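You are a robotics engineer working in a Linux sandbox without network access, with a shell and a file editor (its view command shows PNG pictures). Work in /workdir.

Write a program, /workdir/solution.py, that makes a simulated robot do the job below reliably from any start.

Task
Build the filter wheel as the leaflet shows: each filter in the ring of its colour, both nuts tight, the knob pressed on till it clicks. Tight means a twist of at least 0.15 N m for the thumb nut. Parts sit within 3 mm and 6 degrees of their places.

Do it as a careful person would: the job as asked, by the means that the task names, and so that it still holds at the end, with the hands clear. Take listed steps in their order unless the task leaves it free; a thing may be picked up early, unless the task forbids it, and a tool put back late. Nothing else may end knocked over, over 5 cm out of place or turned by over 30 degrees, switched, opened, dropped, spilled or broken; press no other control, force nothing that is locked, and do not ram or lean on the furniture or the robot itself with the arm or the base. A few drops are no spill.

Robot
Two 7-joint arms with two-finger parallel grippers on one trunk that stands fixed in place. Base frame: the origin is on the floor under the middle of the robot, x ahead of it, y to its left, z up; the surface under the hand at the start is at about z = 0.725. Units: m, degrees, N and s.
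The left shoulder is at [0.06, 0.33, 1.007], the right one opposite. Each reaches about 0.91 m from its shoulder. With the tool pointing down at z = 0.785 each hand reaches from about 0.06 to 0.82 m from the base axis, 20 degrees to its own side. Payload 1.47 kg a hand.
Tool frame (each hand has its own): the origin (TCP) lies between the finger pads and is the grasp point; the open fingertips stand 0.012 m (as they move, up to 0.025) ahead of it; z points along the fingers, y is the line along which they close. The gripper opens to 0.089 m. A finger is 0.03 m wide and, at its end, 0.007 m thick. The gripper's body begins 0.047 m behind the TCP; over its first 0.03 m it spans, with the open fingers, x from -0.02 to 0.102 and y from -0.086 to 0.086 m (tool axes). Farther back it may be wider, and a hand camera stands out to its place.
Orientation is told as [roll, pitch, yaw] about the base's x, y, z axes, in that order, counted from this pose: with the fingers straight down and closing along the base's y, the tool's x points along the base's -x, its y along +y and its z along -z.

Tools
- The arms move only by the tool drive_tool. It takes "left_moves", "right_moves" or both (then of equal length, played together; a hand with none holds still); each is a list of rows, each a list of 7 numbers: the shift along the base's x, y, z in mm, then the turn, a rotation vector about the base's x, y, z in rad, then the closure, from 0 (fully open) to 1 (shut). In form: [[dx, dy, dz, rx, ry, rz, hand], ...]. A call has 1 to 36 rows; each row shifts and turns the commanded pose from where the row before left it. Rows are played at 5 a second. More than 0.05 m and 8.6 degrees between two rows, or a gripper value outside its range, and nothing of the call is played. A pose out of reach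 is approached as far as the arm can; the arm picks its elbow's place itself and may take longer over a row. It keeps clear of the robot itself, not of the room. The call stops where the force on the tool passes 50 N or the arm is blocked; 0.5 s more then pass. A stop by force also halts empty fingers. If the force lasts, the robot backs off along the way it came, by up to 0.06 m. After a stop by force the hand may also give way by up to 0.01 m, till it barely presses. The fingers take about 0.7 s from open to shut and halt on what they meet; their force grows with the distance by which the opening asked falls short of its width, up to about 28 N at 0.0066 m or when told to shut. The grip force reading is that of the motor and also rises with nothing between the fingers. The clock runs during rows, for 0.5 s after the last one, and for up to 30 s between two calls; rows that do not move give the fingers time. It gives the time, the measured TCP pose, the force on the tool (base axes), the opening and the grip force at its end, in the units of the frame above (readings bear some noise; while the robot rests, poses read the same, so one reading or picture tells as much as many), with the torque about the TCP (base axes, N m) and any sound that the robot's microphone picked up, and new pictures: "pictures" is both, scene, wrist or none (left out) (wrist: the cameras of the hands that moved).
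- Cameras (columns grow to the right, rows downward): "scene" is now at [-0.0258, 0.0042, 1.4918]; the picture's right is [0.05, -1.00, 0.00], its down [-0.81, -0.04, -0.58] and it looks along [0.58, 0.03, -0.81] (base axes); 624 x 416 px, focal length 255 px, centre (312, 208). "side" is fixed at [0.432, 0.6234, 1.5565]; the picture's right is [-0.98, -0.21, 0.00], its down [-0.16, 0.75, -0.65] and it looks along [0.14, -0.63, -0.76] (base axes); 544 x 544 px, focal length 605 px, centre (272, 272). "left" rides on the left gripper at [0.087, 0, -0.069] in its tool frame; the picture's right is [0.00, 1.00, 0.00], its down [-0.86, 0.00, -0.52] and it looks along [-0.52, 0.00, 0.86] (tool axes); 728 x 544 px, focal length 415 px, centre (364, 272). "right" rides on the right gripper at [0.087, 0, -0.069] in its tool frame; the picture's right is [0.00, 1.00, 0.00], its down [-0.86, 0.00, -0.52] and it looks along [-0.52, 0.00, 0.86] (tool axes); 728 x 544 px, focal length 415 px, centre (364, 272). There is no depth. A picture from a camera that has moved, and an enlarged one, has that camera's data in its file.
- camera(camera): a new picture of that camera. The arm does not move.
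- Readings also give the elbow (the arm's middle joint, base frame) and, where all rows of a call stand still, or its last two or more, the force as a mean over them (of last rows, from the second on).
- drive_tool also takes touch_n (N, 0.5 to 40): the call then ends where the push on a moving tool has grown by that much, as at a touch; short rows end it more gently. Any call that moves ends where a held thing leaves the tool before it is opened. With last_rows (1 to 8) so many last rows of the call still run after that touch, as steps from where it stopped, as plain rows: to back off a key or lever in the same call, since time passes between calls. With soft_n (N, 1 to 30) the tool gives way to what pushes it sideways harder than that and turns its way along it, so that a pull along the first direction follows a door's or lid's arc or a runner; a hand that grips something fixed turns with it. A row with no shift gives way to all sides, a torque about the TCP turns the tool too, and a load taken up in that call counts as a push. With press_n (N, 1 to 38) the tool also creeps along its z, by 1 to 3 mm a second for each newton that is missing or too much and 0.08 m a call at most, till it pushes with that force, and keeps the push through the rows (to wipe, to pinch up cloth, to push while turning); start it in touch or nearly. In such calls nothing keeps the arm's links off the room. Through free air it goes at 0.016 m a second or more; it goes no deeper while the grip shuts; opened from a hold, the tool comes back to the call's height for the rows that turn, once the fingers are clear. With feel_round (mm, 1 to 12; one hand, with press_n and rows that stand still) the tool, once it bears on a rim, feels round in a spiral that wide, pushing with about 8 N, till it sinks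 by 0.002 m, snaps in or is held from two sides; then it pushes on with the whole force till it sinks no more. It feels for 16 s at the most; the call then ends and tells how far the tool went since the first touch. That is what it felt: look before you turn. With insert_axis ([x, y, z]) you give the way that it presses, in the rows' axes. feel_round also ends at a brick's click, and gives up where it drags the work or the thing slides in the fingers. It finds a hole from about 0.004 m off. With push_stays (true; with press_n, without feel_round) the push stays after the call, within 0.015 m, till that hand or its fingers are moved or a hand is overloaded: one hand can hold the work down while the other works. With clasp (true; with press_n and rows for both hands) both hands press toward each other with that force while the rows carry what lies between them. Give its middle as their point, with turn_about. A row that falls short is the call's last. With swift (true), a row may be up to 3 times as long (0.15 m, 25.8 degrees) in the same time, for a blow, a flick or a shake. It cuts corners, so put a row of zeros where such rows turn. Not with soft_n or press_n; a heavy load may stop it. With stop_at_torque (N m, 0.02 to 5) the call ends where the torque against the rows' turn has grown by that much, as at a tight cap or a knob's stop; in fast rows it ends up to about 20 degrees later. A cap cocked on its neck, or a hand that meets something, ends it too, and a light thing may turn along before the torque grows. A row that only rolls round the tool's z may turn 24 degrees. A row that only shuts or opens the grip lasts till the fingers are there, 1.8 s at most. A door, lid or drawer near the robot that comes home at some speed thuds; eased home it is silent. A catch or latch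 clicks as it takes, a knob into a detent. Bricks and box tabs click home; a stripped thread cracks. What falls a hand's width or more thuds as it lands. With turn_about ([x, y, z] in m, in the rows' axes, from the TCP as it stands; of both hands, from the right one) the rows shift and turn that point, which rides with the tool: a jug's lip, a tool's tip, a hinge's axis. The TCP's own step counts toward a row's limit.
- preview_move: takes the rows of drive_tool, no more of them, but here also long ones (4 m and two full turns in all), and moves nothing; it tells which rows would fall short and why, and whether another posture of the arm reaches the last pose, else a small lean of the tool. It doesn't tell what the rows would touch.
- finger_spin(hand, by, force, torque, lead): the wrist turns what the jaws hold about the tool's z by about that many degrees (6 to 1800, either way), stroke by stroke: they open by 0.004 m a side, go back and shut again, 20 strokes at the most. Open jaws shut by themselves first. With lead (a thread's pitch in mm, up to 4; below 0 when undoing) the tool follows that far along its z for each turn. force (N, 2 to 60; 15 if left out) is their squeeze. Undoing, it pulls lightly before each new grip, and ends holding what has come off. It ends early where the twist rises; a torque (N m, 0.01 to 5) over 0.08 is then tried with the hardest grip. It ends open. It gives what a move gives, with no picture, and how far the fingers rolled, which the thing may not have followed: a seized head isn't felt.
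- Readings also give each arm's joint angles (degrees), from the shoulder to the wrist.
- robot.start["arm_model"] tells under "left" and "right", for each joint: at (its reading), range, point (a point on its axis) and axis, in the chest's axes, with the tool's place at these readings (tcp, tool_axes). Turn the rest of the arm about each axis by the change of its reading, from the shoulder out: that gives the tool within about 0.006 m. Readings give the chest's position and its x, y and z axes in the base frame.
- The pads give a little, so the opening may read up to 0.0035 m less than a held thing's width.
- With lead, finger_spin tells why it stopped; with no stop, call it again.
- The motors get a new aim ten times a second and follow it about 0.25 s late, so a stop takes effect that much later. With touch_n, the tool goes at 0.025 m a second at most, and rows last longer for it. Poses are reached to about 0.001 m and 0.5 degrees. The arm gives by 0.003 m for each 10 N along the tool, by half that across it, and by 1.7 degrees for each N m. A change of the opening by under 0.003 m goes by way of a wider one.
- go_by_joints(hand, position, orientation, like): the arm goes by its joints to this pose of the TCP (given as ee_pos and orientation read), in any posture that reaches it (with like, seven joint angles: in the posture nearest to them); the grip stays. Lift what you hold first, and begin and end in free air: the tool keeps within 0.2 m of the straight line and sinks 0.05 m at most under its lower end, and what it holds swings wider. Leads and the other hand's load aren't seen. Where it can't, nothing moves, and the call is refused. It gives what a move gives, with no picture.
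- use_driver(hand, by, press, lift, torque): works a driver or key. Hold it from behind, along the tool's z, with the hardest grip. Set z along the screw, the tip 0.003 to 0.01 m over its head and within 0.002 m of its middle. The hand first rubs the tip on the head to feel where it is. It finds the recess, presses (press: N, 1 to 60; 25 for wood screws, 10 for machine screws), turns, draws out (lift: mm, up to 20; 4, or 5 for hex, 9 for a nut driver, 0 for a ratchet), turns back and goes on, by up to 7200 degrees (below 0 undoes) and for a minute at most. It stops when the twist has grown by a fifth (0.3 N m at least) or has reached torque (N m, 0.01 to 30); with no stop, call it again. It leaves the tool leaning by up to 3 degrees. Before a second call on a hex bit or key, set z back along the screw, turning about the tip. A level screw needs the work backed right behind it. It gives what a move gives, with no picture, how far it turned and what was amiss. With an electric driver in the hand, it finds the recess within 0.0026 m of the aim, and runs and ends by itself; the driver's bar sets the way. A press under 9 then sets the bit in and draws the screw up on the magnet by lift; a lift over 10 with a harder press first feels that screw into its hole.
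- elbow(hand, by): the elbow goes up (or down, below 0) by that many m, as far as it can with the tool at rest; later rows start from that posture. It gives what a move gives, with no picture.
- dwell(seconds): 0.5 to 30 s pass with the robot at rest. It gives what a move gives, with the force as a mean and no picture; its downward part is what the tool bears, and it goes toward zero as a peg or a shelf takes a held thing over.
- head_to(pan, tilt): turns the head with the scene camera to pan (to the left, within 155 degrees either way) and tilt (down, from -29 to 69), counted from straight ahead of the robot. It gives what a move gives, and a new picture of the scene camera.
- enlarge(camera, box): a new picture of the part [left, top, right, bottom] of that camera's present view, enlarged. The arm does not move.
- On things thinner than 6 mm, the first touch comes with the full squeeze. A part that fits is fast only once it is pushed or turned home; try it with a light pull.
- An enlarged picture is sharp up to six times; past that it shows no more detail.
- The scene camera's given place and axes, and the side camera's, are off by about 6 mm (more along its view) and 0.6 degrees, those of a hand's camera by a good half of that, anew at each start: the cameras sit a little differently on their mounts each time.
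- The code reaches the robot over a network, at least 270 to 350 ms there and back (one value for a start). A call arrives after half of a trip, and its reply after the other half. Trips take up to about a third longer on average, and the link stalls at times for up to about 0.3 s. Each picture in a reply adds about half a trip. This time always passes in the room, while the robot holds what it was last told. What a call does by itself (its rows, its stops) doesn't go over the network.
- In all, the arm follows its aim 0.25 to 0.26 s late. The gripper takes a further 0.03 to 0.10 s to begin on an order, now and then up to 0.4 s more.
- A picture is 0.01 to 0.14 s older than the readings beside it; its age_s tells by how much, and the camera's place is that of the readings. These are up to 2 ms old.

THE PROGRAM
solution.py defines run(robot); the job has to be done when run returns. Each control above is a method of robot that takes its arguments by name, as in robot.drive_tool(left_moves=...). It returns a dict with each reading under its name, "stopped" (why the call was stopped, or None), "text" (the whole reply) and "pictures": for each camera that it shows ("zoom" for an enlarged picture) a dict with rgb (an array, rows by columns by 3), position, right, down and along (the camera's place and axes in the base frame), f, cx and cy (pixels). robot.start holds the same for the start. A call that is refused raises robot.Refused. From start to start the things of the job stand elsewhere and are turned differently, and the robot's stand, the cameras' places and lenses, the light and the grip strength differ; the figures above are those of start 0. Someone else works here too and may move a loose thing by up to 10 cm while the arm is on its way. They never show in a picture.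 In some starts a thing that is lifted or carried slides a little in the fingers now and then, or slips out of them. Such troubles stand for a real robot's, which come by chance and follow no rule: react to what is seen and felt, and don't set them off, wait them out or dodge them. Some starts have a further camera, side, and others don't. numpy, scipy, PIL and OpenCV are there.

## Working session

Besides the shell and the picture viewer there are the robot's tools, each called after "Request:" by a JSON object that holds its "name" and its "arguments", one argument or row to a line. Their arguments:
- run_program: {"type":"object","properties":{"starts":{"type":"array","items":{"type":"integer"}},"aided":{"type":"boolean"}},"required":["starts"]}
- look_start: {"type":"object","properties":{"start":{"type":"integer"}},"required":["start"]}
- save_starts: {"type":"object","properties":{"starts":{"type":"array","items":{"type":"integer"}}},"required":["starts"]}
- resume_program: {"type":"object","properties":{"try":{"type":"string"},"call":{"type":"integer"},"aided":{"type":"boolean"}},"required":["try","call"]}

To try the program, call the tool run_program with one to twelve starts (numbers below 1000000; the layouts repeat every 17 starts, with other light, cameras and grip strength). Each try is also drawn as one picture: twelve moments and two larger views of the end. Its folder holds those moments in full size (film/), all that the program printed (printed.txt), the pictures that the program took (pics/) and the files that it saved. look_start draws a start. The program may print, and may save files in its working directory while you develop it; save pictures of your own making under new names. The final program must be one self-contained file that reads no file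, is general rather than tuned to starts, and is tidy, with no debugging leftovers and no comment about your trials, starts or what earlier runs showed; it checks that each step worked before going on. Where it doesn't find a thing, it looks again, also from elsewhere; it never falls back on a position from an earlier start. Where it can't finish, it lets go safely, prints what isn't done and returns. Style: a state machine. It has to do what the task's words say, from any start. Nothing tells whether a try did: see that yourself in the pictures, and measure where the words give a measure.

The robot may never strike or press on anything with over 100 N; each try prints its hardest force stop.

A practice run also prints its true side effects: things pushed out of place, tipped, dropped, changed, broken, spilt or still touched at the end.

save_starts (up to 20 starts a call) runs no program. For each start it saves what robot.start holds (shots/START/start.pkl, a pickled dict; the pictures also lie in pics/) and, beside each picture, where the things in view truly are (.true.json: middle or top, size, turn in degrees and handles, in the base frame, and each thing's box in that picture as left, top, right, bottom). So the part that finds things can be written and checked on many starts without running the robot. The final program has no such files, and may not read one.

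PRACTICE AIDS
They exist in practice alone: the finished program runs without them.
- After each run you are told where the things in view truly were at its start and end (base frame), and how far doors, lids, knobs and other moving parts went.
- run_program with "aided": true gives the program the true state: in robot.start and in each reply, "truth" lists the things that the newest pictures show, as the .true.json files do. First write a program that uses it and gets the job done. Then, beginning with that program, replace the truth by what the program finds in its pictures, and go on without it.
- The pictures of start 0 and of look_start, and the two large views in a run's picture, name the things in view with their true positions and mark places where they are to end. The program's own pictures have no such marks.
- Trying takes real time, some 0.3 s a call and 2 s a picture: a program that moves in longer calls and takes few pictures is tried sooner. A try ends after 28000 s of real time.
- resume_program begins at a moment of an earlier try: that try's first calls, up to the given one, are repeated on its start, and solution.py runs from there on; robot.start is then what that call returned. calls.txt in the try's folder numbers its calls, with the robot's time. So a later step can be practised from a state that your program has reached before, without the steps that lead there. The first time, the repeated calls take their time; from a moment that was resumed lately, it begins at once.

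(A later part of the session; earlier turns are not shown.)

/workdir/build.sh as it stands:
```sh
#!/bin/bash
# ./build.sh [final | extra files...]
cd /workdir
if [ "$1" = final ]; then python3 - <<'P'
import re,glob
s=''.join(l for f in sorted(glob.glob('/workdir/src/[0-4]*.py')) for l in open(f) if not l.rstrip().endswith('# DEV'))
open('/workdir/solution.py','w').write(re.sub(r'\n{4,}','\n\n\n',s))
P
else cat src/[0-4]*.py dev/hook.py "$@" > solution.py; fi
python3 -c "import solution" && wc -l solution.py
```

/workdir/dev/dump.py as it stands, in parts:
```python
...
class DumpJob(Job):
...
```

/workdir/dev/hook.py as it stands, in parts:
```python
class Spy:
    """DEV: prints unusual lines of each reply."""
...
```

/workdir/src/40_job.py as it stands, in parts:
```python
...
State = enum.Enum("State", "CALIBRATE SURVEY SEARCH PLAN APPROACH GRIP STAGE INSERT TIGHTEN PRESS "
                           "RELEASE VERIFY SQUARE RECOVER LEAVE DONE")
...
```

```bash
cd /workdir && sed -n 1,420p src/40_job.py
```

```text
# ------------------------------------------------------------------------------------ the job

State = enum.Enum("State", "CALIBRATE SURVEY SEARCH PLAN APPROACH GRIP STAGE INSERT TIGHTEN PRESS "
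                           "RELEASE VERIFY SQUARE RECOVER LEAVE DONE")

HEAD_POSES = ((0, 52), (12, 46), (-12, 58))

# Wrist roll, tilt, and offset from the base in mm.
CALIBRATION_VIEWS = ((-125, 0, -60, 50), (-90, 0, 20, -50), (-10, 25, -40, -50),
                     (10, 25, 0, 50), (90, 0, 20, 50), (125, 0, -60, -50))
SWEEP = [(x, y) for x in (0.34, 0.52, 0.70) for y in (-0.45, -0.27, -0.09, 0.09, 0.27, 0.45)]
NUT_TORQUE, NUT_PITCH = 0.25, 1.0
DISC_YAW_ALLOWED = {"filter": 8.0, "bar": 1.2, "end": 2.2}
SLIDE_ALLOWED = 1.4 * MM
MOST_TROUBLES, MOST_PLANS = 8, 20


def note(*a): print(*[np.round(np.asarray(x, float), 2).tolist() if isinstance(x, (float, np.floating, np.ndarray)) else x for x in a], file=open("log.txt", "a"))  # DEV


class Job:
    def __init__(self, robot):
        self.robot = robot
        self.arms = {hand: Arm(robot, hand) for hand in SHOULDERS}
        self.base = self.head_mount = self.chart = self.surroundings = None
        self.loose, self.snags = [], []
        self.done = 0
        self.disc_yaw = 0.0
        self.arm = None
        self.begin_step()

    def begin_step(self):
        self.part = self.route = None
        self.hold = None  # the part's pose in the hand, while it is held
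        self.floor = None  # the hand's height when the part is home
        self.lost = None  # where the part was last known to be, while it has to be searched for
        self.snags.clear()
        self.surveyed = self.fitted = False
        self.troubles = self.plans = self.squarings = 0

    def run(self):
        state = State.CALIBRATE
        while state is not State.DONE:
            try:
                state = getattr(self, state.name.lower())()
            except (Trouble, self.robot.Refused, ValueError, cv2.error) as trouble:
                print(f"{state.name.lower()}: {trouble}")
                note(f"TROUBLE {state.name.lower()}: {trouble}")  # DEV
                self.troubles += 1
                if state is State.LEAVE:
                    break
                state = State.RECOVER if self.troubles <= MOST_TROUBLES else State.LEAVE
        left = [step.name for step in STEPS[self.done:]]
        if abs(self.disc_yaw) > DISC_YAW_ALLOWED["end"]:
            left.append("turning the white ring to the mark")
        print(f"Not done: {', '.join(left)}." if left else "The filter wheel is built.")
        note("peak MB", __import__("resource").getrusage(0).ru_maxrss // 1024)  # DEV

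    # What is known of the bench

    @property
    def step(self):
        return STEPS[self.done]

    @property
    def bench(self):
        return self.base[2, 3] - PLATE_SIZE[2]

    def has_fitted(self, kind):
        return any(step.kind == kind for step in STEPS[:self.done])

    def seat_of(self, step, base):
        rides = step.kind == "filter"
        return base @ frame(yaw=self.disc_yaw * rides) @ step.seat

    def built(self):
        return blocks_of("base", self.base) + [
            block for step in STEPS[:self.done] for block in blocks_of(step.kind, self.seat_of(step, self.base))]

    def obstacles(self):
        return self.built() + [block for other in self.loose if other is not self.part
                               for block in blocks_of(other.kind, other.pose)]

    def is_wanted(self, sighting):
        return (sighting.kind, sighting.colour) == (self.step.kind, self.step.colour)

    def forget_part(self):
        self.loose = [other for other in self.loose if other is not self.part]
        self.part = None

    def as_seen(self, pose):
        """A pose as the camera of the working hand has it."""
        return self.arm.base @ inverse(self.base) @ pose

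    def take_arm(self, hand):
        for other in self.arms.values():
            if other.hand != hand:
                other.park()
        self.arm = self.arms.get(hand)

    # Looking

    def calibrate(self):
        self.take_arm(None)
        overview = head_view(self.robot, *HEAD_POSES[self.troubles % len(HEAD_POSES)])
        rough, sized = find_base(Chart(overview, BENCH_Z))
        for hand, arm in self.arms.items():
            self.take_arm(hand)
            arm.set_fingers(WIDEST, wait=False)
            views = []
            for rolled, tilt, *offset in CALIBRATION_VIEWS:
                place = rough[:3, 3] + np.array([*offset, 134]) * MM
                arm.visit(arm.within_reach(frame(place, bearing(hand, rough) + 180 + rolled, tilt), 15 * MM))
                views.append(arm.look())
            arm.mount, arm.base, share = calibrate_hand(views, rough)
            note(hand, arm.mount[:3] / MM, np.degrees(arm.mount[3:]), arm.base[:3, 3] / MM, yaw_of(arm.base), share)  # DEV
            if share < 0.45:
                raise Trouble(f"the {hand} camera does not make out the base")
        left, right = (arm.base for arm in self.arms.values())
        self.base = frame((left + right)[:3, 3] / 2, yaw_of(left + right))
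        self.head_mount = calibrate_head(overview, sized, self.base)
        note('head', self.head_mount[:3] / MM, np.degrees(self.head_mount[3:]))  # DEV
        return State.SURVEY

    def survey(self):
        self.take_arm(None)
        view = head_view(self.robot)
        view.remount(self.head_mount)
        self.chart = chart = Chart(view, self.bench)
        if self.has_fitted("disc"):
            disc = read_disc(chart, self.base @ DISC_SEAT, 1 * MM)
            yaw = wrap(yaw_of(disc.pose) - yaw_of(self.base))
            note("  head disc", yaw, self.disc_yaw, disc.match)  # DEV
            if disc.match > 0.45 and abs(wrap(yaw - self.disc_yaw)) > 6:
                self.disc_yaw = yaw
        wanted = [(step.kind, step.colour) for step in STEPS[self.done:]]
        found = ([] if self.has_fitted("disc") else find_disc(chart)) + find_bar(chart)
        large = [block for sighting in found for block in blocks_of(sighting.kind, sighting.pose)]
        self.loose, self.part = [], None
        for sighting in found + find_round_parts(chart, self.built() + large):
            if (sighting.kind, sighting.colour) in wanted:
                wanted.remove((sighting.kind, sighting.colour))
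                self.loose.append(sighting)
        note("survey: missing", wanted, "least", min(s.match for s in self.loose) if self.loose else 0)  # DEV
        self.surroundings = Surroundings(chart, self.obstacles(), self.snags)
        self.surveyed = True
        return State.PLAN

    def inspect(self, place):
        """The wanted part, if it lies anyhow near this place."""
        blocks = self.obstacles()
        cost, hand, poses = min((viewpoints(hand, place, blocks, self.surroundings) for hand in self.arms),
                                key=lambda option: option[0])
        if cost >= FORBIDDEN:
            return None
        self.take_arm(hand)
        arm, charts = self.arm, []
        area = (place[0] - 0.22, place[0] + 0.22, place[1] - 0.22, place[1] + 0.22)
        arm.set_fingers(WIDEST, wait=False)
        for pose in poses:
            arm.visit(pose)
            view = arm.look()
            view.pose = self.base @ inverse(arm.base) @ view.pose
            charts.append(Chart(view, self.bench, area))
        self.dump(charts, place, blocks)  # DEV
        return find_stray(charts, self.step.kind, self.step.colour, place, blocks)

    def dump(self, *a): pass  # DEV

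    def search(self):
        """Looks where the part was lost, where the head sees its colour, and then all over the bench."""
        step, seat = self.step, self.seat_of(self.step, self.base)
        last = (seat if self.lost is None else self.lost)[:2, 3]
        self.loose = [other for other in self.loose if not self.is_wanted(other)]
        spots = self.chart.spots(self.chart.patches(step.colour), *((30, 75) if step.kind == "disc" else (5, 21)))
        spots = [spot[:2] for spot in spots if all(gap(frame(spot), other.pose) > 20 * MM for other in self.loose)]
        places = [last] if self.lost is not None else []
        for group in (spots, SWEEP):
            places += sorted(group, key=lambda place: np.linalg.norm(place - last))
        visited = []
        for place in places:
            if any(np.linalg.norm(np.subtract(place, other)) < 60 * MM for other in visited):
                continue
            visited.append(place)
            found = self.inspect(place)
            if found and np.linalg.norm(found.pose[:2, 3] - place) > 70 * MM:
                found = self.inspect(found.pose[:2, 3]) or found
            if found:
                return self.take_up(found, seat)
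        self.troubles += MOST_TROUBLES // 2
        raise Trouble(f"the {step.name} is nowhere to be seen")

    def take_up(self, found, seat):
        note("  found", found.pose[:3, 3] / MM, "lean", lean_of(found.pose), found.match)  # DEV
        self.lost = self.part = None
        offset = (found.pose - seat)[:3, 3]
        home = lean_of(found.pose) < 9 and np.linalg.norm(offset[:2]) < 2.8 * MM and abs(offset[2]) < 2 * MM
        if home and (self.fitted or found.kind not in ("nut", "knob")):
            return self.finish_step(found.pose)
        self.loose.append(found)
        self.surroundings = Surroundings(self.chart, self.obstacles(), self.snags)
        return State.PLAN

    # Fetching

    def plan(self):
        coming = self.step.kind if self.done < len(STEPS) else "end"
        if abs(self.disc_yaw) > DISC_YAW_ALLOWED.get(coming, 180) and self.squarings < 3:
            return State.SQUARE
        if coming == "end":
            return State.LEAVE
        step, options = self.step, []
        if self.lost is not None or not any(map(self.is_wanted, self.loose)):
            return State.SEARCH if self.surveyed else State.SURVEY
        self.plans += 1
        if self.plans > MOST_PLANS:
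            return State.LEAVE
        for self.part in filter(self.is_wanted, self.loose):
            options.append((make_plan(step.kind, self.part.pose, self.seat_of(step, self.base),
                                      self.obstacles(), self.surroundings), self.part))
        self.route, self.part = min(options, key=lambda option: option[0].cost)
        self.fitted = False
        note("==", step.name, self.route.hand, self.route.cost, "tilt", lean_of(self.part.pose @ self.route.grip), self.route.spot is not None and ("staged at", np.round(self.route.spot[:3, 3], 3).tolist(), "lean", round(lean_of(self.route.spot)), "hand", round(lean_of(self.route.spot @ self.route.grip))) or "", max(a.reply["time"] for a in self.arms.values()))  # DEV
        return State.APPROACH

    def approach(self):
        self.take_arm(self.route.hand)
        arm, part, handling = self.arm, self.part, HANDLING[self.step.kind]
        arm.set_fingers(handling.width + PICK_GAP, wait=False)
        arm.visit(lifted(part.pose @ self.route.grip, 42 * MM - handling.tip))
        if not part.close_up:
            seen = recognise(arm.look(), arm.base[2, 3] - PLATE_SIZE[2], part)
            if seen is None or seen.kind != part.kind:
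                self.lost = part.pose
                raise Trouble(f"the {self.step.name} is not where it was")
            note(" seen", (seen.pose - part.pose)[:2, 3] / MM, seen.match)  # DEV
            part.pose = at_height(seen.pose, self.bench)
        return State.GRIP

    def grip(self):
        arm, part, handling = self.arm, self.part, HANDLING[self.step.kind]
        target = part.pose @ self.route.grip
        self.lost = part.pose
        if not arm.descend(target):
            self.snags.append(target)
            raise Trouble(f"the fingers met something at the {self.step.name}")
        arm.set_fingers(0)
        if abs(arm.width - handling.width) > (3 if self.route.spot is None else 5) * MM:
            self.snags.append(target)
            raise Trouble(f"the fingers did not get the {self.step.name}")
        self.hold = inverse(arm.pose) @ part.pose
        self.hold[1, 3] = inverse(self.route.grip)[1, 3]
        if lean_of(part.pose) < UPRIGHT:
            view = self.look_at_held(part.pose)
            pose, match = pinpoint(view, part.kind, lifted(part.pose, (arm.base - self.base)[2, 3]),
                                   turns=(-2, -1, 0, 1, 2) if part.kind in LARGE else (0,))
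            note(" grip", arm.width / MM, (inverse(arm.seen_pose(view)) @ pose - inverse(self.route.grip))[:3, 3] / MM, match)  # DEV
            if match > 0.35:
                self.hold = inverse(arm.seen_pose(view)) @ pose
        self.lost = None
        offset = (part.pose - self.seat_of(self.step, self.base))[:3, 3]
        if part.kind == "nut" and np.linalg.norm(offset[:2]) < 2.5 * MM and offset[2] < handling.mouth - 3 * MM:
            self.floor = arm.pose[2, 3] - offset[2]
            return State.TIGHTEN
        return State.INSERT if self.route.spot is None else State.STAGE

    def look_at_held(self, pose):
        if self.step.kind in LARGE:
            return self.arm.look()
        return self.arm.look(pose[:3, 3] + 5 * MM * UP, 36 * MM)

    def holding(self):
        return self.hold is not None and self.arm.closure == 1 and self.arm.width > 8 * MM

    def carry_to(self, target):
        kind, blocks = self.step.kind, self.obstacles()
        load = np.vstack([gripper_points(HANDLING[kind].width), carry(self.hold, hull_of(kind))])
        self.arm.travel(target, lambda pose: carrying_height(pose, load, blocks, self.surroundings))
        if not self.holding():
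            raise Trouble(f"the {self.step.name} slipped out of the fingers")

    def stage(self):
        """Sets the part down on the bench, to be taken again with a better grip."""
        arm, part = self.arm, self.part
        target = self.route.spot @ inverse(self.hold)
        self.carry_to(lifted(target, 14 * MM))
        standing = lean_of(part.pose) < UPRIGHT
        arm.lower(target[2, 3] - 5 * MM * standing)
        note(" staged", (arm.pose - target)[:3, 3] / MM, arm.read("joint angles"))  # DEV
        part.pose, part.close_up = at_height(levelled(arm.pose @ self.hold), self.bench), False
        self.let_go(PICK_GAP)
        if not standing:
            self.lost = part.pose
        return State.PLAN

    def let_go(self, opening):
        self.arm.unload()
        self.arm.set_fingers(HANDLING[self.step.kind].width + opening)
        self.hold = None
        self.arm.rise(32 * MM)

    # Fitting

    def find_seat(self, view):
        """The seat as this hand sees it. A filter's seat goes with the disc, which can turn."""
        seat = self.step.seat @ frame(yaw=self.route.turn)
        if self.step.kind != "filter":
            return self.arm.base @ seat
        return self.track_disc(view) @ inverse(DISC_SEAT) @ seat

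    def track_disc(self, view):
        expected = self.arm.base @ frame(yaw=self.disc_yaw) @ DISC_SEAT
        pose, _ = locate(view, "disc", expected, 0.5 * MM, np.arange(-12, 12.1, 0.5))
        pose, _ = settle(view, "disc", pose, (0.8 * MM, 0.4 * MM), slack=(0.5 * MM, 0.5 * MM, 0.1))
        self.disc_yaw = wrap(yaw_of(pose) - yaw_of(self.arm.base))
        note("  disc", (pose - expected)[:2, 3] / MM, self.disc_yaw, _)  # DEV
        return pose

    def insert(self):
        arm, step, handling = self.arm, self.step, HANDLING[self.step.kind]
        seat = self.seat_of(step, arm.base) @ frame(yaw=self.route.turn)
        hover = lifted(seat, handling.mouth + 7 * MM)
        self.carry_to(hover @ inverse(self.hold))
        arm.heard = ""
        turns = np.arange(-4, 4.1) if step.kind in LARGE else (0,)
        for _ in range(4):
            view = self.look_at_held(arm.pose @ self.hold)
            expected = arm.seen_pose(view) @ self.hold
            held, match = pinpoint(view, step.kind, expected, turns=turns)
            note(" insert", _, "slid", (inverse(expected) @ held)[:3, 3] / MM, match)  # DEV
            if match < 0.25 or gap(held, expected) > SLIDE_ALLOWED:
                raise Trouble(f"the {step.name} has slid in the fingers")
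            seat = self.find_seat(view)
            self.floor = arm.pose[2, 3] - (held - seat)[2, 3]
            aligned = at_height(seat, held[2, 3]) @ inverse(held) @ arm.pose
            short = arm.lower(self.floor - 1 * MM, aligned) - 1 * MM
            note("   off", (held - seat)[:3, 3] / MM, "short", short / MM, arm.force)  # DEV
            if step.kind in ("nut", "knob") and short < handling.mouth - 3 * MM:
                return State.TIGHTEN if step.kind == "nut" else State.PRESS
            if short < 2.5 * MM:
                return State.RELEASE
            arm.rise(max(handling.mouth + 3 * MM - short, 3 * MM))
        raise Trouble(f"the {step.name} does not go into its seat")

    def tighten(self):
        arm = self.arm
        self.hold, self.lost = None, self.seat_of(self.step, self.base)
        for _ in range(6):
            reply = self.robot.finger_spin(hand=arm.hand, by=1800, lead=NUT_PITCH, torque=NUT_TORQUE)
            stopped = arm.take_in(reply)
            note(" spin", (arm.pose[2, 3] - self.floor) / MM, arm.reply.get("fingers rolled"), stopped[:40])  # DEV
            if "rose to the torque" in stopped:
                return State.RELEASE
            if stopped or arm.pose[2, 3] < self.floor - 4 * MM:
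                break
        raise Trouble(f"the {self.step.name} does not get tight")

    def press(self):
        arm = self.arm
        for push in (12, 20, 30):
            note(" press", push, (arm.pose[2, 3] - self.floor) / MM, arm.force, arm.heard)  # DEV
            if "snap" not in arm.heard:
                arm.lower(self.floor - 6 * MM, push=push)
        if "snap" not in arm.heard:
            raise Trouble("the knob does not click")
        return State.RELEASE

    def release(self):
        self.fitted, self.lost = True, self.seat_of(self.step, self.base)
        self.let_go(SEAT_GAP)
        return State.VERIFY

    def verify(self):
        step, view = self.step, self.arm.look()
        seat = self.find_seat(view)
        pose, match = pinpoint(view, step.kind, seat, turns=np.arange(-8, 8.1) if step.kind == "disc" else (0,))
        note(" verify", (pose - seat)[:2, 3] / MM, wrap(yaw_of(pose) - yaw_of(seat)), match)  # DEV
        if match < 0.3 or gap(pose, seat) > 1.6 * MM:
            raise Trouble(f"the {step.name} does not seem to sit in its place")
        if step is STEPS[-1]:
            self.track_disc(view)
        return self.finish_step(pose)

    def finish_step(self, pose):
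        if self.step.kind == "disc":
            self.disc_yaw = wrap(yaw_of(pose) - yaw_of(self.base))
        self.forget_part()
        self.done += 1
        self.begin_step()
        return State.PLAN

    def square(self):
        """Turns the disc till the white ring faces the mark: by its hub, or by a filter once the
        bar covers the hub."""
        self.squarings += 1
        self.part = None
        kind, tip, opening, shifts, most = "disc", 16 * MM, 8 * MM, (0,), 90
        if self.has_fitted("bar"):
            kind, tip, opening, shifts, most = "filter", 11 * MM, 4 * MM, (-12 * MM, 12 * MM), 20
        width, swing = HANDLING[kind].width + opening, np.clip(self.disc_yaw, -most, most)
        grips = np.concatenate([SPINS @ frame([across, 0, 0]) @ grip_on(kind, 0, tip) for across in shifts])
        poses = np.concatenate([self.seat_of(step, self.base) @ grips for step in STEPS if step.kind == kind])
        swung = turned(poses, -swing, self.base)
        costs = {hand: pose_costs(hand, poses, width, self.obstacles(), self.surroundings)
                 + pose_costs(hand, swung, width, blocks_of("base", self.base), self.surroundings)
                 for hand in self.arms}
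        hand = min(costs, key=lambda hand: costs[hand].min())
        note("SQUARE", kind, hand, self.disc_yaw, costs[hand].min())  # DEV
        if costs[hand].min() >= FORBIDDEN:
            raise Trouble("no hand can turn the disc")
        self.take_arm(hand)
        arm = self.arm
        target = self.as_seen(poses[costs[hand].argmin()])
        arm.set_fingers(width, wait=False)
        arm.visit(lifted(target, 30 * MM))
        if not arm.descend(target):
            self.snags.append(target)
            raise Trouble("the fingers met something at the disc")
        arm.set_fingers(0)
        for _ in range(4):
```

```bash
cd /workdir && sed -n '421,$p' src/40_job.py; cat dev/hook.py dev/dump.py; ls dev
```

```text
            arm.move(turned(arm.pose, -swing, arm.base))
            self.disc_yaw -= swing
            self.track_disc(arm.look())
            swing = self.disc_yaw
            if not 0.5 < abs(swing) < 10:
                break
        arm.set_fingers(width)
        arm.rise(30 * MM)
        self.track_disc(arm.look())
        return State.PLAN

    # Getting out of trouble

    def recover(self):
        arm = self.arm
        if arm: note("RECOVER at", arm.pose[:3, 3], arm.width / MM, arm.force, arm.reply["time"])  # DEV
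        if arm:
            arm.unload()
        if self.holding():
            arm.rise(15 * MM)
            kind, blocks = self.step.kind, self.obstacles()
            rest = frame()
            if self.route.spot is not None:
                rest = inverse(frame([*self.route.spot[:2, 3], self.bench])) @ self.route.spot
            poses = free_spot(kind, arm.pose, blocks, self.surroundings) @ SPINS @ rest
            hands = poses @ self.route.grip
            costs = pose_costs(arm.hand, hands, HANDLING[kind].width + PICK_GAP, blocks, self.surroundings)
            costs += np.linalg.norm((hands - arm.pose)[:, :3, :3], axis=(1, 2))
            self.route.spot = poses[costs.argmin()]
            return State.STAGE
        if self.hold is not None:
            self.hold, self.lost = None, arm.pose
        if arm:
            arm.set_fingers(arm.width + SEAT_GAP)
        return State.SURVEY if self.base is not None else State.CALIBRATE

    def leave(self):
        if self.holding():
            self.arm.lower(self.bench)
            self.let_go(SEAT_GAP)
        self.take_arm(None)
        return State.DONE


def run(robot):
    Job(robot).run()


class Spy:
    """DEV: prints unusual lines of each reply."""
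    def __init__(self, robot):
        self._r = robot
        self.start, self.Refused = robot.start, robot.Refused
        self.n = 0

    def __getattr__(self, name):
        fn = getattr(self._r, name)

        def call(**kw):
            r = fn(**kw)
            self.n += 1; self.last = r
            odd = {k: v for k, v in r.items() if not k.startswith(("left", "right", "chest", "head", "text", "stopped", "time", "pictures", "truth", "taken", "stops so")) and "times;" not in k}
            if odd and name != "finger_spin" or "sound" in r.get("text", "") or "hear" in r.get("text", ""):
                note("   [%d %s]" % (self.n, name), odd)
            if r.get("stopped") and "as much as was asked" not in r["stopped"]:
                note("   [%d %s] STOP" % (self.n, name), r["stopped"][:150])
            return r
        return call


def run(robot):
    Job(Spy(robot)).run()


import pickle


class DumpJob(Job):
    dumps = 0

    def dump(self, charts, place, blocks):
        self.dumps += 1
        if self.dumps < 25:
            pickle.dump(dict(views=[(c.view.rgb, c.view.focal, c.view.centre, c.view.pose, c.view.clear > 0.5) for c in charts], place=place, bench=self.bench,
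                         blocks=[(b.pose, b.radius, b.top, b.half) for b in blocks], kind=self.step.kind, colour=self.step.colour), open(f"insp{self.dumps:02d}.pkl", "wb"))
        note("  inspect", self.dumps, self.arm.hand, np.array(place))

    def inspect(self, place):
        if self.dumps > 45:
            self.troubles = 99
            raise Trouble("DEV: too many inspections")
        return Job.inspect(self, place)


def run(robot):
    DumpJob(Spy(robot)).run()
__pycache__
collect.py
droplab.py
drops.py
dump.py
exp1.py
hook.py
knob1.py
lab.py
land.py
skew.py
stop2.py
tight.py
vis0.py
```

```bash
cd /workdir && cat > solution.py <<'E'
import numpy as np
def show(r, tag):
    print(tag, r['time'], r['left_ee_pos'], r['left_orientation'], 'F', r['left_force'], 'T', r['left_wrist_torque'], 'w', r['left_gripper_width'], r['left_joint angles'], r.get('stopped'))
    print('   ', [l for l in r['text'].split('\n') if not l.startswith(('left','right','chest','head','time'))])
def run(robot):
    show(robot.start, 'start')
    robot.camera(camera='left')
    robot.camera(camera='scene')
    show(robot.dwell(seconds=1), 'dwell')
E
cat src/35_plan.py
```

```text
# ----------------------------------------------------------------------------------- planning

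@dataclass(frozen=True)
class Step:
    """A part and its seat in the base's frame."""
    name: str
    kind: str
    colour: str
    seat: np.ndarray


@dataclass(frozen=True)
class Handling:
    """The width that is gripped and the heights between which the part has it, the fingertips'
    height over its foot, and the height over its seat at which it first meets its counterpart."""
    width: float
    low: float
    high: float
    tip: float
    mouth: float


HANDLING = {kind: Handling(*np.multiply(sizes, MM)) for kind, sizes in {
    "bush": (25, 0, 12, 4, 66), "disc": (28, 8, 26, 13, 54), "filter": (24, 7, 17, 10, 7),
    "bar": (32, 0, 10, 3, 24), "nut": (25.5, 5, 15, 7, 12), "knob": (32, 0, 19, 7, 14)}.items()}

DISC_SEAT = frame(SHAPES["bush"].height * UP)
BAR_TOP = POST_TOP + BAR_SIZE[2]

# The leaflet fits green, teal, blue and purple, then white, red, orange and yellow. Blue and
# orange stand next to the posts, so each goes in while the rings beside it are still empty.
STEPS = (
    Step("spacer bush", "bush", "yellow", frame()),
    Step("filter disc", "disc", "black", DISC_SEAT),
    *(Step(f"{colour} filter", "filter", colour, DISC_SEAT @ frame(ring_centre(colour) - 7 * MM * UP))
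      for colour in ("blue", "green", "teal", "purple", "orange", "white", "red", "yellow")),
    Step("bridge bar", "bar", "blue", frame(POST_TOP * UP, 90)),
    Step("left thumb nut", "nut", "yellow", frame([0, POST_Y, BAR_TOP])),
    Step("right thumb nut", "nut", "yellow", frame([0, -POST_Y, BAR_TOP])),
    Step("knob", "knob", "black", frame(BAR_TOP * UP)),
)

YAWS = np.arange(0, 360, 5)
SPINS = np.array([frame(yaw=yaw) for yaw in YAWS])
FITTING_TILTS = (0, 3, 6, -3, -6)
PICK_GAP, SEAT_GAP = 14 * MM, 5 * MM
FORBIDDEN = 1000
STAGING_COST = 3
CARRY_HEIGHT = 42 * MM


@dataclass
class Block:
    """An upright obstacle: a rectangle with rounded corners and a flat top."""
    pose: np.ndarray
    radius: float
    top: float
    half: tuple = (0, 0)

    def distance(self, points):
        local = carry(inverse(self.pose), points)
        beyond = abs(local[..., :2]) - self.half
        aside = np.linalg.norm(np.maximum(beyond, 0), axis=-1) + np.minimum(beyond.max(-1), 0) - self.radius
        above = local[..., 2] - self.top
        return np.where(above > 0, np.hypot(np.maximum(aside, 0), above), aside)

    def spine(self):
        """Points on the axis of a round block."""
        return carry(self.pose, np.linspace(self.top / 3, self.top - self.radius, 9)[:, None] * UP)

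    def corners(self, margin=0.0):
        out = circle((0, 0, 0), 1, 16)[:, :3]
        ring = np.sign(out) * [*self.half, 0] + (self.radius + margin) * out
        return carry(self.pose, np.vstack([ring, ring + self.top * UP]))


def blocks_of(kind, pose):
    if kind == "base":
        posts = [(0, 5.5 * MM, SHAFT_TOP)] + [(y, radius, top) for y in (POST_Y, -POST_Y)
                                              for radius, top in ((8 * MM, POST_TOP), (3 * MM, STUD_TOP))]
        foot = lifted(pose, -PLATE_SIZE[2])
        return [Block(foot, 0, PLATE_SIZE[2], (PLATE_SIZE[0] / 2, PLATE_SIZE[1] / 2)),
                Block(foot, 0, 8 * MM, (12 * MM, 118 * MM)),
                *(Block(pose @ frame([0, y, 0]), radius, top) for y, radius, top in posts)]
    if kind == "bar":
        return [Block(pose, 0, BAR_SIZE[2], (BAR_SIZE[0] / 2, BAR_SIZE[1] / 2))]
    shape = SHAPES[kind]
    if kind == "disc":
        return [Block(pose, radius * MM, top * MM) for radius, _, top in shape.solids]
    return [Block(pose, shape.radius, shape.height)]


class Surroundings:
    """All else that stands on the bench, taken to be as tall as the picture allows, and the snags:
    poses on the way to which a hand has met something."""
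    LEVEL, LEVELS, CELL = 15 * MM, 12, 3

    def __init__(self, chart, known, snags):
        self.snags = snags
        eye = chart.view.eye
        strange = np.uint8(chart.things())
        for block in known:
            cells = np.int32(chart.cast(block.corners(7 * MM)))
            cv2.fillConvexPoly(strange, cv2.convexHull(cells[::-1].T.copy()), 0)
        strange = cv2.morphologyEx(strange, cv2.MORPH_OPEN, disk(3))
        self.origin, self.bench = chart.origin, chart.bench
        ground = chart.points[::self.CELL, ::self.CELL]
        taken, self.maps = True, []
        for level in range(self.LEVELS):
            shrink = (chart.origin[2] - eye[2]) / (self.bench + level * self.LEVEL - eye[2])
            taken = taken & (strange[chart.cell(eye + (ground - eye) * shrink)] > 0)
            self.maps.append(ndimage.distance_transform_edt(~taken) - ndimage.distance_transform_edt(taken))
        self.maps = np.array(self.maps) * self.CELL * MM

    def distance(self, points):
        """The picture overstates what leans away from the camera, so higher points get more room."""
        height = np.maximum(points[..., 2] - self.bench, 0)
        cells = np.moveaxis((points - self.origin)[..., :2], -1, 0) / (self.CELL * MM)
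        index = [np.floor(height / self.LEVEL), *cells]
        return ndimage.map_coordinates(self.maps, index, order=1, mode="nearest") + 0.3 * height

    def snag_costs(self, poses):
        """How much like the snags these poses of a hand are."""
        cost = 0
        for snag in self.snags:
            change = inverse(snag) @ poses
            turn = 2 - abs(change[:, 1, 1]) - change[:, 2, 2]
            shift = np.linalg.norm(change[:, :3, 3], axis=1)
            cost += 6 * np.exp(-turn / 0.1 - (shift / (20 * MM)) ** 2)
        return cost


def grip_on(kind, tilt, tip=None):
    """The hand's pose in the frame of an upright part that it holds."""
    handling = HANDLING[kind]
    tip = (tip or handling.tip) + 15 * MM * np.sin(np.radians(abs(tilt)))
    return frame(tip * UP, 0, tilt) @ frame(finger_length(handling.width) * UP)


def pose_costs(hand, poses, width, blocks, surroundings):
    """How awkward each of these poses is for a hand with this opening."""
    spare, rolled = spare_reach(hand, poses), abs(twist(hand, poses))
    leaning = np.degrees(np.arccos(np.clip(poses[:, 2, 2], -1, 1)))
    sideways = leaning * abs(np.sin(np.arctan2(poses[:, 1, 2], poses[:, 0, 2]) - np.radians(bearing(hand, poses))))
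    cost = np.exp(-np.maximum(spare, 0) / (15 * MM)) + np.exp((spare - 0.45) / 0.02)
    cost += 0.3 * ((rolled + 1.7 * sideways) / 140) ** 4
    cost += FORBIDDEN * ((spare < 6 * MM) | (rolled + leaning > 165) | (rolled > 140) | (leaning > 62))
    open_to = cost < FORBIDDEN
    if not open_to.any():
        return cost
    points = gripper_points(width) @ poses[open_to, :3, :3].transpose(0, 2, 1) + poses[open_to, None, :3, 3]
    extra = FORBIDDEN * (points[..., 2].min(1) < surroundings.bench + 1.5 * MM)
    room = surroundings.distance(points).min(1)
    extra = extra + 2 * np.exp(-np.maximum(room, 0) / (8 * MM)) + np.maximum(-room, 0) / (4 * MM)
    for block in blocks:
        if block.distance(poses[:, :3, 3]).min() < 0.14:
            room = block.distance(points).min(1)
            if 0 < block.radius < 9 * MM:
                spine = (block.spine() - poses[open_to, None, :3, 3]) @ poses[open_to, :3, :3]
                room = np.minimum(room, gripper_distance(spine, width).min(1) - block.radius)
            extra += np.exp(-np.maximum(room, 0) / (3 * MM)) + FORBIDDEN * (room < 0.5 * MM)
    cost[open_to] += extra
    return cost + surroundings.snag_costs(poses)


@dataclass
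class Plan:
    """A grip, in the part's frame, and where the part goes: onto its seat, turned by so much, or
    to a pose on the bench from which it is taken again."""
    cost: float
    hand: str
    grip: np.ndarray
    turn: float = 0.0
    spot: np.ndarray = None


def fitting_plans(kind, pose, seat, blocks, surroundings):
    """Ways to take an upright part straight to its seat."""
    width, across = HANDLING[kind].width, YAWS % 180 == 0
    for hand, tilt in itertools.product(SHOULDERS, (0,) if kind in ("nut", "knob") else FITTING_TILTS):
        grip = grip_on(kind, tilt)
        total = (pose_costs(hand, pose @ SPINS @ grip, width + PICK_GAP, blocks, surroundings)[:, None]
                 + pose_costs(hand, seat @ SPINS @ grip, width + SEAT_GAP, blocks, surroundings))
        if kind == "bar":
            total += FORBIDDEN * ~(across[:, None] & across)
        if kind == "disc":
            total += FORBIDDEN * (YAWS[:, None] != YAWS)
        first, second = np.unravel_index(np.argmin(total), total.shape)
        yield Plan(total[first, second] + 0.06 * abs(tilt), hand, SPINS[first] @ grip, YAWS[second] - YAWS[first])


def relay_grips(kind, lean):
    """Grips on a part that leans so far, each with the ways (cost, pose) in which the part can be
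    let go over the bench: about upright, or on its side if it cannot be turned that far."""
    handling, hull = HANDLING[kind], hull_of(kind)
    middle = (handling.low + handling.high) / 2 * UP
    band = np.linspace(handling.low, handling.high, 21)[:, None] * UP
    rests = [(0, 0.0)] + [(side * pitch, cost) for side in (-1, 1) if lean > UPRIGHT and kind not in LARGE
                          for pitch, cost in ((8, 0.3), (16, 0.8), (90, 5.0), (98, 5.6))]
    rests = [(frame(pitch=pitch) @ frame(-middle), cost) for pitch, cost in rests]
    rests = [(lifted(rest, -carry(rest, hull)[:, 2].min()), cost) for rest, cost in rests]
    for pitch in range(-180, 180, 5):
        if abs(abs(pitch) - lean) > 40:
            continue
        for across, depth in itertools.product(np.arange(-12, 13, 3) * MM, np.arange(-2, 7, 2) * MM):
            tip = frame(middle, 0, pitch) @ frame([across, 0, -depth])
            on_pad = carry(inverse(tip), band)
            inside = np.minimum(on_pad[:, 2], 15 * MM - abs(on_pad[:, 0])).max()
            if inside < 2.5 * MM:
                continue
            grip = tip @ frame(finger_length(handling.width) * UP)
            effort = 6 * np.exp(-inside / (2 * MM)) + 20 * abs(across) + 0.02 * abs(abs(pitch) - lean)
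            ways = []
            for rest, cost in rests:
                hand = rest @ grip
                drop = max(2.5 * MM - carry(hand, gripper_points(handling.width))[:, 2].min(), 0)
                if drop < 7 * MM and lean_of(hand) < 62:
                    cost += effort + (drop / (4 * MM)) ** 2 + 0.01 * lean_of(hand)
                    ways.append((cost, lifted(rest, drop)))
            if ways:
                yield grip, sorted(ways, key=lambda way: way[0])


def relay_plan(kind, pose, spot, blocks, surroundings):
    """The easiest way to take a part as it lies and to set it down on a spot."""
    width, best = HANDLING[kind].width + PICK_GAP, Plan(FORBIDDEN, None, None)
    body = blocks_of(kind, pose)[:1] if kind == "disc" else []
    grips = sorted(relay_grips(kind, lean_of(pose)), key=lambda option: option[1][0][0])
    for (grip, ways), hand in itertools.product(grips, SHOULDERS):
        if STAGING_COST + ways[0][0] >= best.cost:
            break
        poses = pose @ SPINS @ grip
        picking = STAGING_COST + pose_costs(hand, poses, width, blocks + body, surroundings)
        picking += 4 * abs(poses[:, 2, 1]) + FORBIDDEN * (kind == "bar") * (YAWS % 180 != 0)
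        spin = SPINS[picking.argmin()]
        for cost, rest in ways:
            if cost + picking.min() >= best.cost:
                break
            placing = pose_costs(hand, spot @ SPINS @ rest @ grip, width, blocks, surroundings)
            total = cost + picking.min() + placing.min()
            if total < best.cost:
                best = Plan(total, hand, spin @ grip, spot=spot @ SPINS[placing.argmin()] @ rest @ inverse(spin))
    return best


def free_spot(kind, near, blocks, surroundings):
    """A place on the bench with room all round, where both hands reach."""
    grid = np.mgrid[0.36:0.62:0.01, -0.3:0.3:0.01].reshape(2, -1).T
    points = np.c_[grid, np.full(len(grid), surroundings.bench + 2 * MM)]
    room = np.min([thing.distance(points) for thing in (surroundings, *blocks)], axis=0) - radius_of(kind)
    spots = np.array([frame([*xy, surroundings.bench]) for xy in grid])
    spare = np.min([spare_reach(hand, lifted(spots, 0.1)) for hand in SHOULDERS], axis=0)
    score = (np.minimum(room, 45 * MM) + np.minimum(spare - 50 * MM, 0)
             - 0.04 * np.linalg.norm(grid - near[:2, 3], axis=1))
    return spots[np.argmax(score)]


def make_plan(kind, pose, seat, blocks, surroundings):
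    """The easiest way to bring a part from its pose to its seat, or nearer to it."""
    upright = lean_of(pose) < UPRIGHT
    plans = list(fitting_plans(kind, levelled(pose), seat, blocks, surroundings)) if upright else []
    if all(plan.cost > STAGING_COST for plan in plans):
        spot = free_spot(kind, seat if upright else pose, blocks, surroundings)
        if gap(spot, pose) > 30 * MM or not upright:
            plans.append(relay_plan(kind, pose, spot, blocks, surroundings))
    plan = min(plans, key=lambda option: option.cost)
    if plan.cost >= FORBIDDEN:
        raise Trouble(f"no hand can get at the {kind}")
    return plan


def carrying_height(pose, load, blocks, surroundings):
    """The height at which a hand with its load, given as points in its frame, clears everything."""
    points = carry(pose, load)
    for rise in surroundings.bench + np.arange(CARRY_HEIGHT, 0.125, 6 * MM) - points[:, 2].min():
        if all(thing.distance(points + rise * UP).min() > 11 * MM for thing in (surroundings, *blocks)):
            break
    return pose[2, 3] + rise


def viewpoints(hand, place, blocks, surroundings):
    """Three poses from which a hand's camera sees a place from different sides."""
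    centre = frame([*place[:2], surroundings.bench + 10 * MM])
    rigs = [np.array([centre @ frame(yaw=bearing(hand, centre), pitch=-tilt) @ frame(yaw=180 + rolled)
                      @ frame([-30 * MM, 0, height]) for rolled in (-115, 0, 115)])
            for height in (0.145, 0.22) for tilt in (0, 12, 24, 36)]
    costs = [pose_costs(hand, rig, WIDEST, blocks, surroundings).sum() + 0.3 * k for k, rig in enumerate(rigs)]
    return min(costs), hand, rigs[np.argmin(costs)]
```

Request:
{"name": "resume_program", "arguments": {
  "try": "029_start47",
  "call": 131
}}

```text
start 47: the program ran to its end; ended at 316 s after 3 calls; force stops 0; side effects: none; picture: runs/030_start47/film.png
truly, at the start (base frame, m): spacer bush middle [0.825, 0.365, 0.731], turned -81.0 degrees; filter disc middle [0.504, 0.348, 0.738], turned 173.0 degrees; purple filter middle [0.736, 0.068, 0.734], turned -135.0 degrees; blue filter middle [0.569, -0.259, 0.734], turned 38.0 degrees; teal filter middle [0.77, -0.095, 0.734], turned 88.0 degrees; green filter middle [0.515, 0.115, 0.734], turned -133.0 degrees; yellow filter middle [0.638, -0.154, 0.734], turned -55.0 degrees; orange filter middle [0.755, -0.199, 0.734], turned 101.0 degrees; red filter middle [0.794, 0.064, 0.734], turned -171.0 degrees; white filter middle [0.424, -0.016, 0.734], turned -4.0 degrees; bridge bar middle [0.758, 0.322, 0.73], turned 86.0 degrees; thumb nut middle [0.652, 0.235, 0.733], turned 179.0 degrees; thumb nut middle [0.572, -0.085, 0.733], turned 34.0 degrees; wheel knob middle [0.507, 0.02, 0.735], turned -76.0 degrees; clamp washer middle [0.555, -0.375, 0.729], turned -90.0 degrees; rotor thumb nut middle [0.63, -0.37, 0.733], turned 90.0 degrees
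truly, at the end (base frame, m): spacer bush middle [0.807, 0.396, 0.731], turned 137.0 degrees; filter disc middle [0.504, 0.348, 0.738], turned 173.0 degrees; purple filter middle [0.736, 0.068, 0.734], turned -135.0 degrees; blue filter middle [0.569, -0.259, 0.734], turned 38.0 degrees; teal filter middle [0.77, -0.095, 0.734], turned 88.0 degrees; green filter middle [0.515, 0.115, 0.734], turned -133.0 degrees; yellow filter middle [0.638, -0.154, 0.734], turned -55.0 degrees; orange filter middle [0.755, -0.199, 0.734], turned 101.0 degrees; red filter middle [0.794, 0.064, 0.734], turned -171.0 degrees; white filter middle [0.424, -0.016, 0.734], turned -4.0 degrees; bridge bar middle [0.758, 0.322, 0.73], turned 86.0 degrees; thumb nut middle [0.652, 0.235, 0.733], turned 179.0 degrees; thumb nut middle [0.572, -0.085, 0.733], turned 34.0 degrees; wheel knob middle [0.507, 0.02, 0.735], turned -76.0 degrees; filter wheel leaflet middle [0.922, 0.069, 0.858], turned -91.0 degrees; rice jar middle [0.98, -0.21, 0.773], turned -104.0 degrees
start 312.6 [0.6358, 0.0696, 0.8273] [0.4, 0.0, 135.1] F [-0.9, 0.4, 1.8] T [-0.02, -0.01, -0.05] w 0.0001 [20.9, 39.9, 4.5, 83.6, -3.0, 56.8, -18.9] stopped in row 2 (left hand): the force on the tool changed by as much as was asked; the commanded pose now lies on the row's line, as far along as the tool got
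    ["stopped in row 2 (left hand): the force on the tool changed by as much as was asked; the commanded pose now lies on the row's line, as far along as the tool got"]
dwell 315.4 [0.6359, 0.0695, 0.8273] [0.4, 0.0, 135.1] F [-0.1, 0.2, 0.3] T [0.02, -0.04, -0.03] w 0.0001 [20.9, 39.9, 4.5, 83.6, -3.0, 56.7, -18.9] None
    []
```

View /workdir/runs/029_start47/film.png

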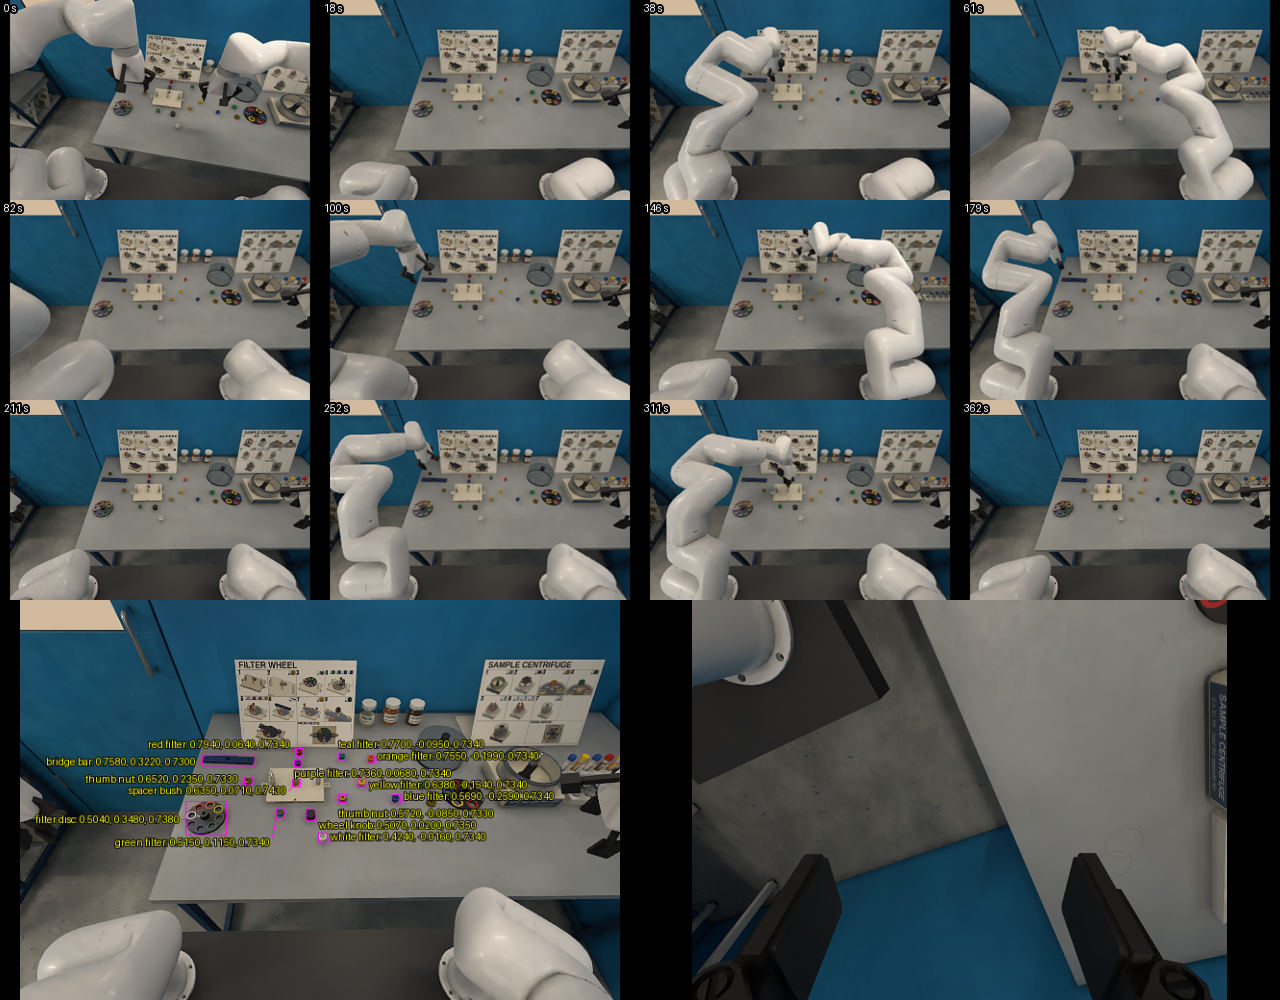

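```bash
cd /workdir && cat > dev/trace.py <<'E'


class Tracer(Spy):
    def __getattr__(self, name):
        fn = Spy.__getattr__(self, name)

        def call(**kw):
            r = fn(**kw)
            for hand in ("left", "right"):
                if f"{hand}_moves" in kw or kw.get("hand") == hand:
                    rows = np.array(kw.get(f"{hand}_moves", np.zeros((1, 7))))
                    print(self.n, name, hand, r["time"], len(rows), np.round(rows[:, :3].sum(0), 1).tolist(), "touch" * ("touch_n" in kw), r[f"{hand}_ee_pos"], r[f"{hand}_orientation"],
                          "F", r[f"{hand}_force"], "T", r[f"{hand}_wrist_torque"], "w", r[f"{hand}_gripper_width"], (r["stopped"] or "")[:60], file=open("trace.txt", "a"))
            return r
        return call


def run(robot):
    DumpJob(Tracer(robot)).run()
E
cat > dev/stop1.py <<'E'


class Stop1(DumpJob):
    def plan(self):
        return State.LEAVE if self.done >= 1 else DumpJob.plan(self)


def run(robot):
    Stop1(Tracer(robot)).run()
E
./build.sh dev/dump.py dev/trace.py dev/stop1.py
```

```text
1944 solution.py
```

Request:
{"name": "run_program", "arguments": {
  "starts": [47],
  "aided": true
}}

```text
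start 47: the program ran to its end; ended at 217 s after 109 calls; force stops 0; side effects: none; picture: runs/031_start47/film.png
truly, at the start (base frame, m): spacer bush middle [0.825, 0.365, 0.731], turned -81.0 degrees; filter disc middle [0.504, 0.348, 0.738], turned 173.0 degrees; purple filter middle [0.736, 0.068, 0.734], turned -135.0 degrees; blue filter middle [0.569, -0.259, 0.734], turned 38.0 degrees; teal filter middle [0.77, -0.095, 0.734], turned 88.0 degrees; green filter middle [0.515, 0.115, 0.734], turned -133.0 degrees; yellow filter middle [0.638, -0.154, 0.734], turned -55.0 degrees; orange filter middle [0.755, -0.199, 0.734], turned 101.0 degrees; red filter middle [0.794, 0.064, 0.734], turned -171.0 degrees; white filter middle [0.424, -0.016, 0.734], turned -4.0 degrees; bridge bar middle [0.758, 0.322, 0.73], turned 86.0 degrees; thumb nut middle [0.652, 0.235, 0.733], turned 179.0 degrees; thumb nut middle [0.572, -0.085, 0.733], turned 34.0 degrees; wheel knob middle [0.507, 0.02, 0.735], turned -76.0 degrees; clamp washer middle [0.555, -0.375, 0.729], turned -90.0 degrees; rotor thumb nut middle [0.63, -0.37, 0.733], turned 90.0 degrees
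truly, at the end (base frame, m): spacer bush middle [0.635, 0.071, 0.743], turned -80.0 degrees; filter disc middle [0.504, 0.348, 0.738], turned 173.0 degrees; purple filter middle [0.736, 0.068, 0.734], turned -135.0 degrees; blue filter middle [0.569, -0.259, 0.734], turned 38.0 degrees; teal filter middle [0.77, -0.095, 0.734], turned 88.0 degrees; green filter middle [0.515, 0.115, 0.734], turned -133.0 degrees; yellow filter middle [0.638, -0.154, 0.734], turned -55.0 degrees; orange filter middle [0.755, -0.199, 0.734], turned 101.0 degrees; red filter middle [0.794, 0.064, 0.734], turned -171.0 degrees; white filter middle [0.424, -0.016, 0.734], turned -4.0 degrees; bridge bar middle [0.758, 0.322, 0.73], turned 86.0 degrees; thumb nut middle [0.652, 0.235, 0.733], turned 179.0 degrees; thumb nut middle [0.572, -0.085, 0.733], turned 34.0 degrees; wheel knob middle [0.507, 0.02, 0.735], turned -76.0 degrees
search: it found no way there; nothing moved
Not done: filter disc, blue filter, green filter, teal filter, purple filter, orange filter, white filter, red filter, yellow filter, bridge bar, left thumb nut, right thumb nut, knob.
```

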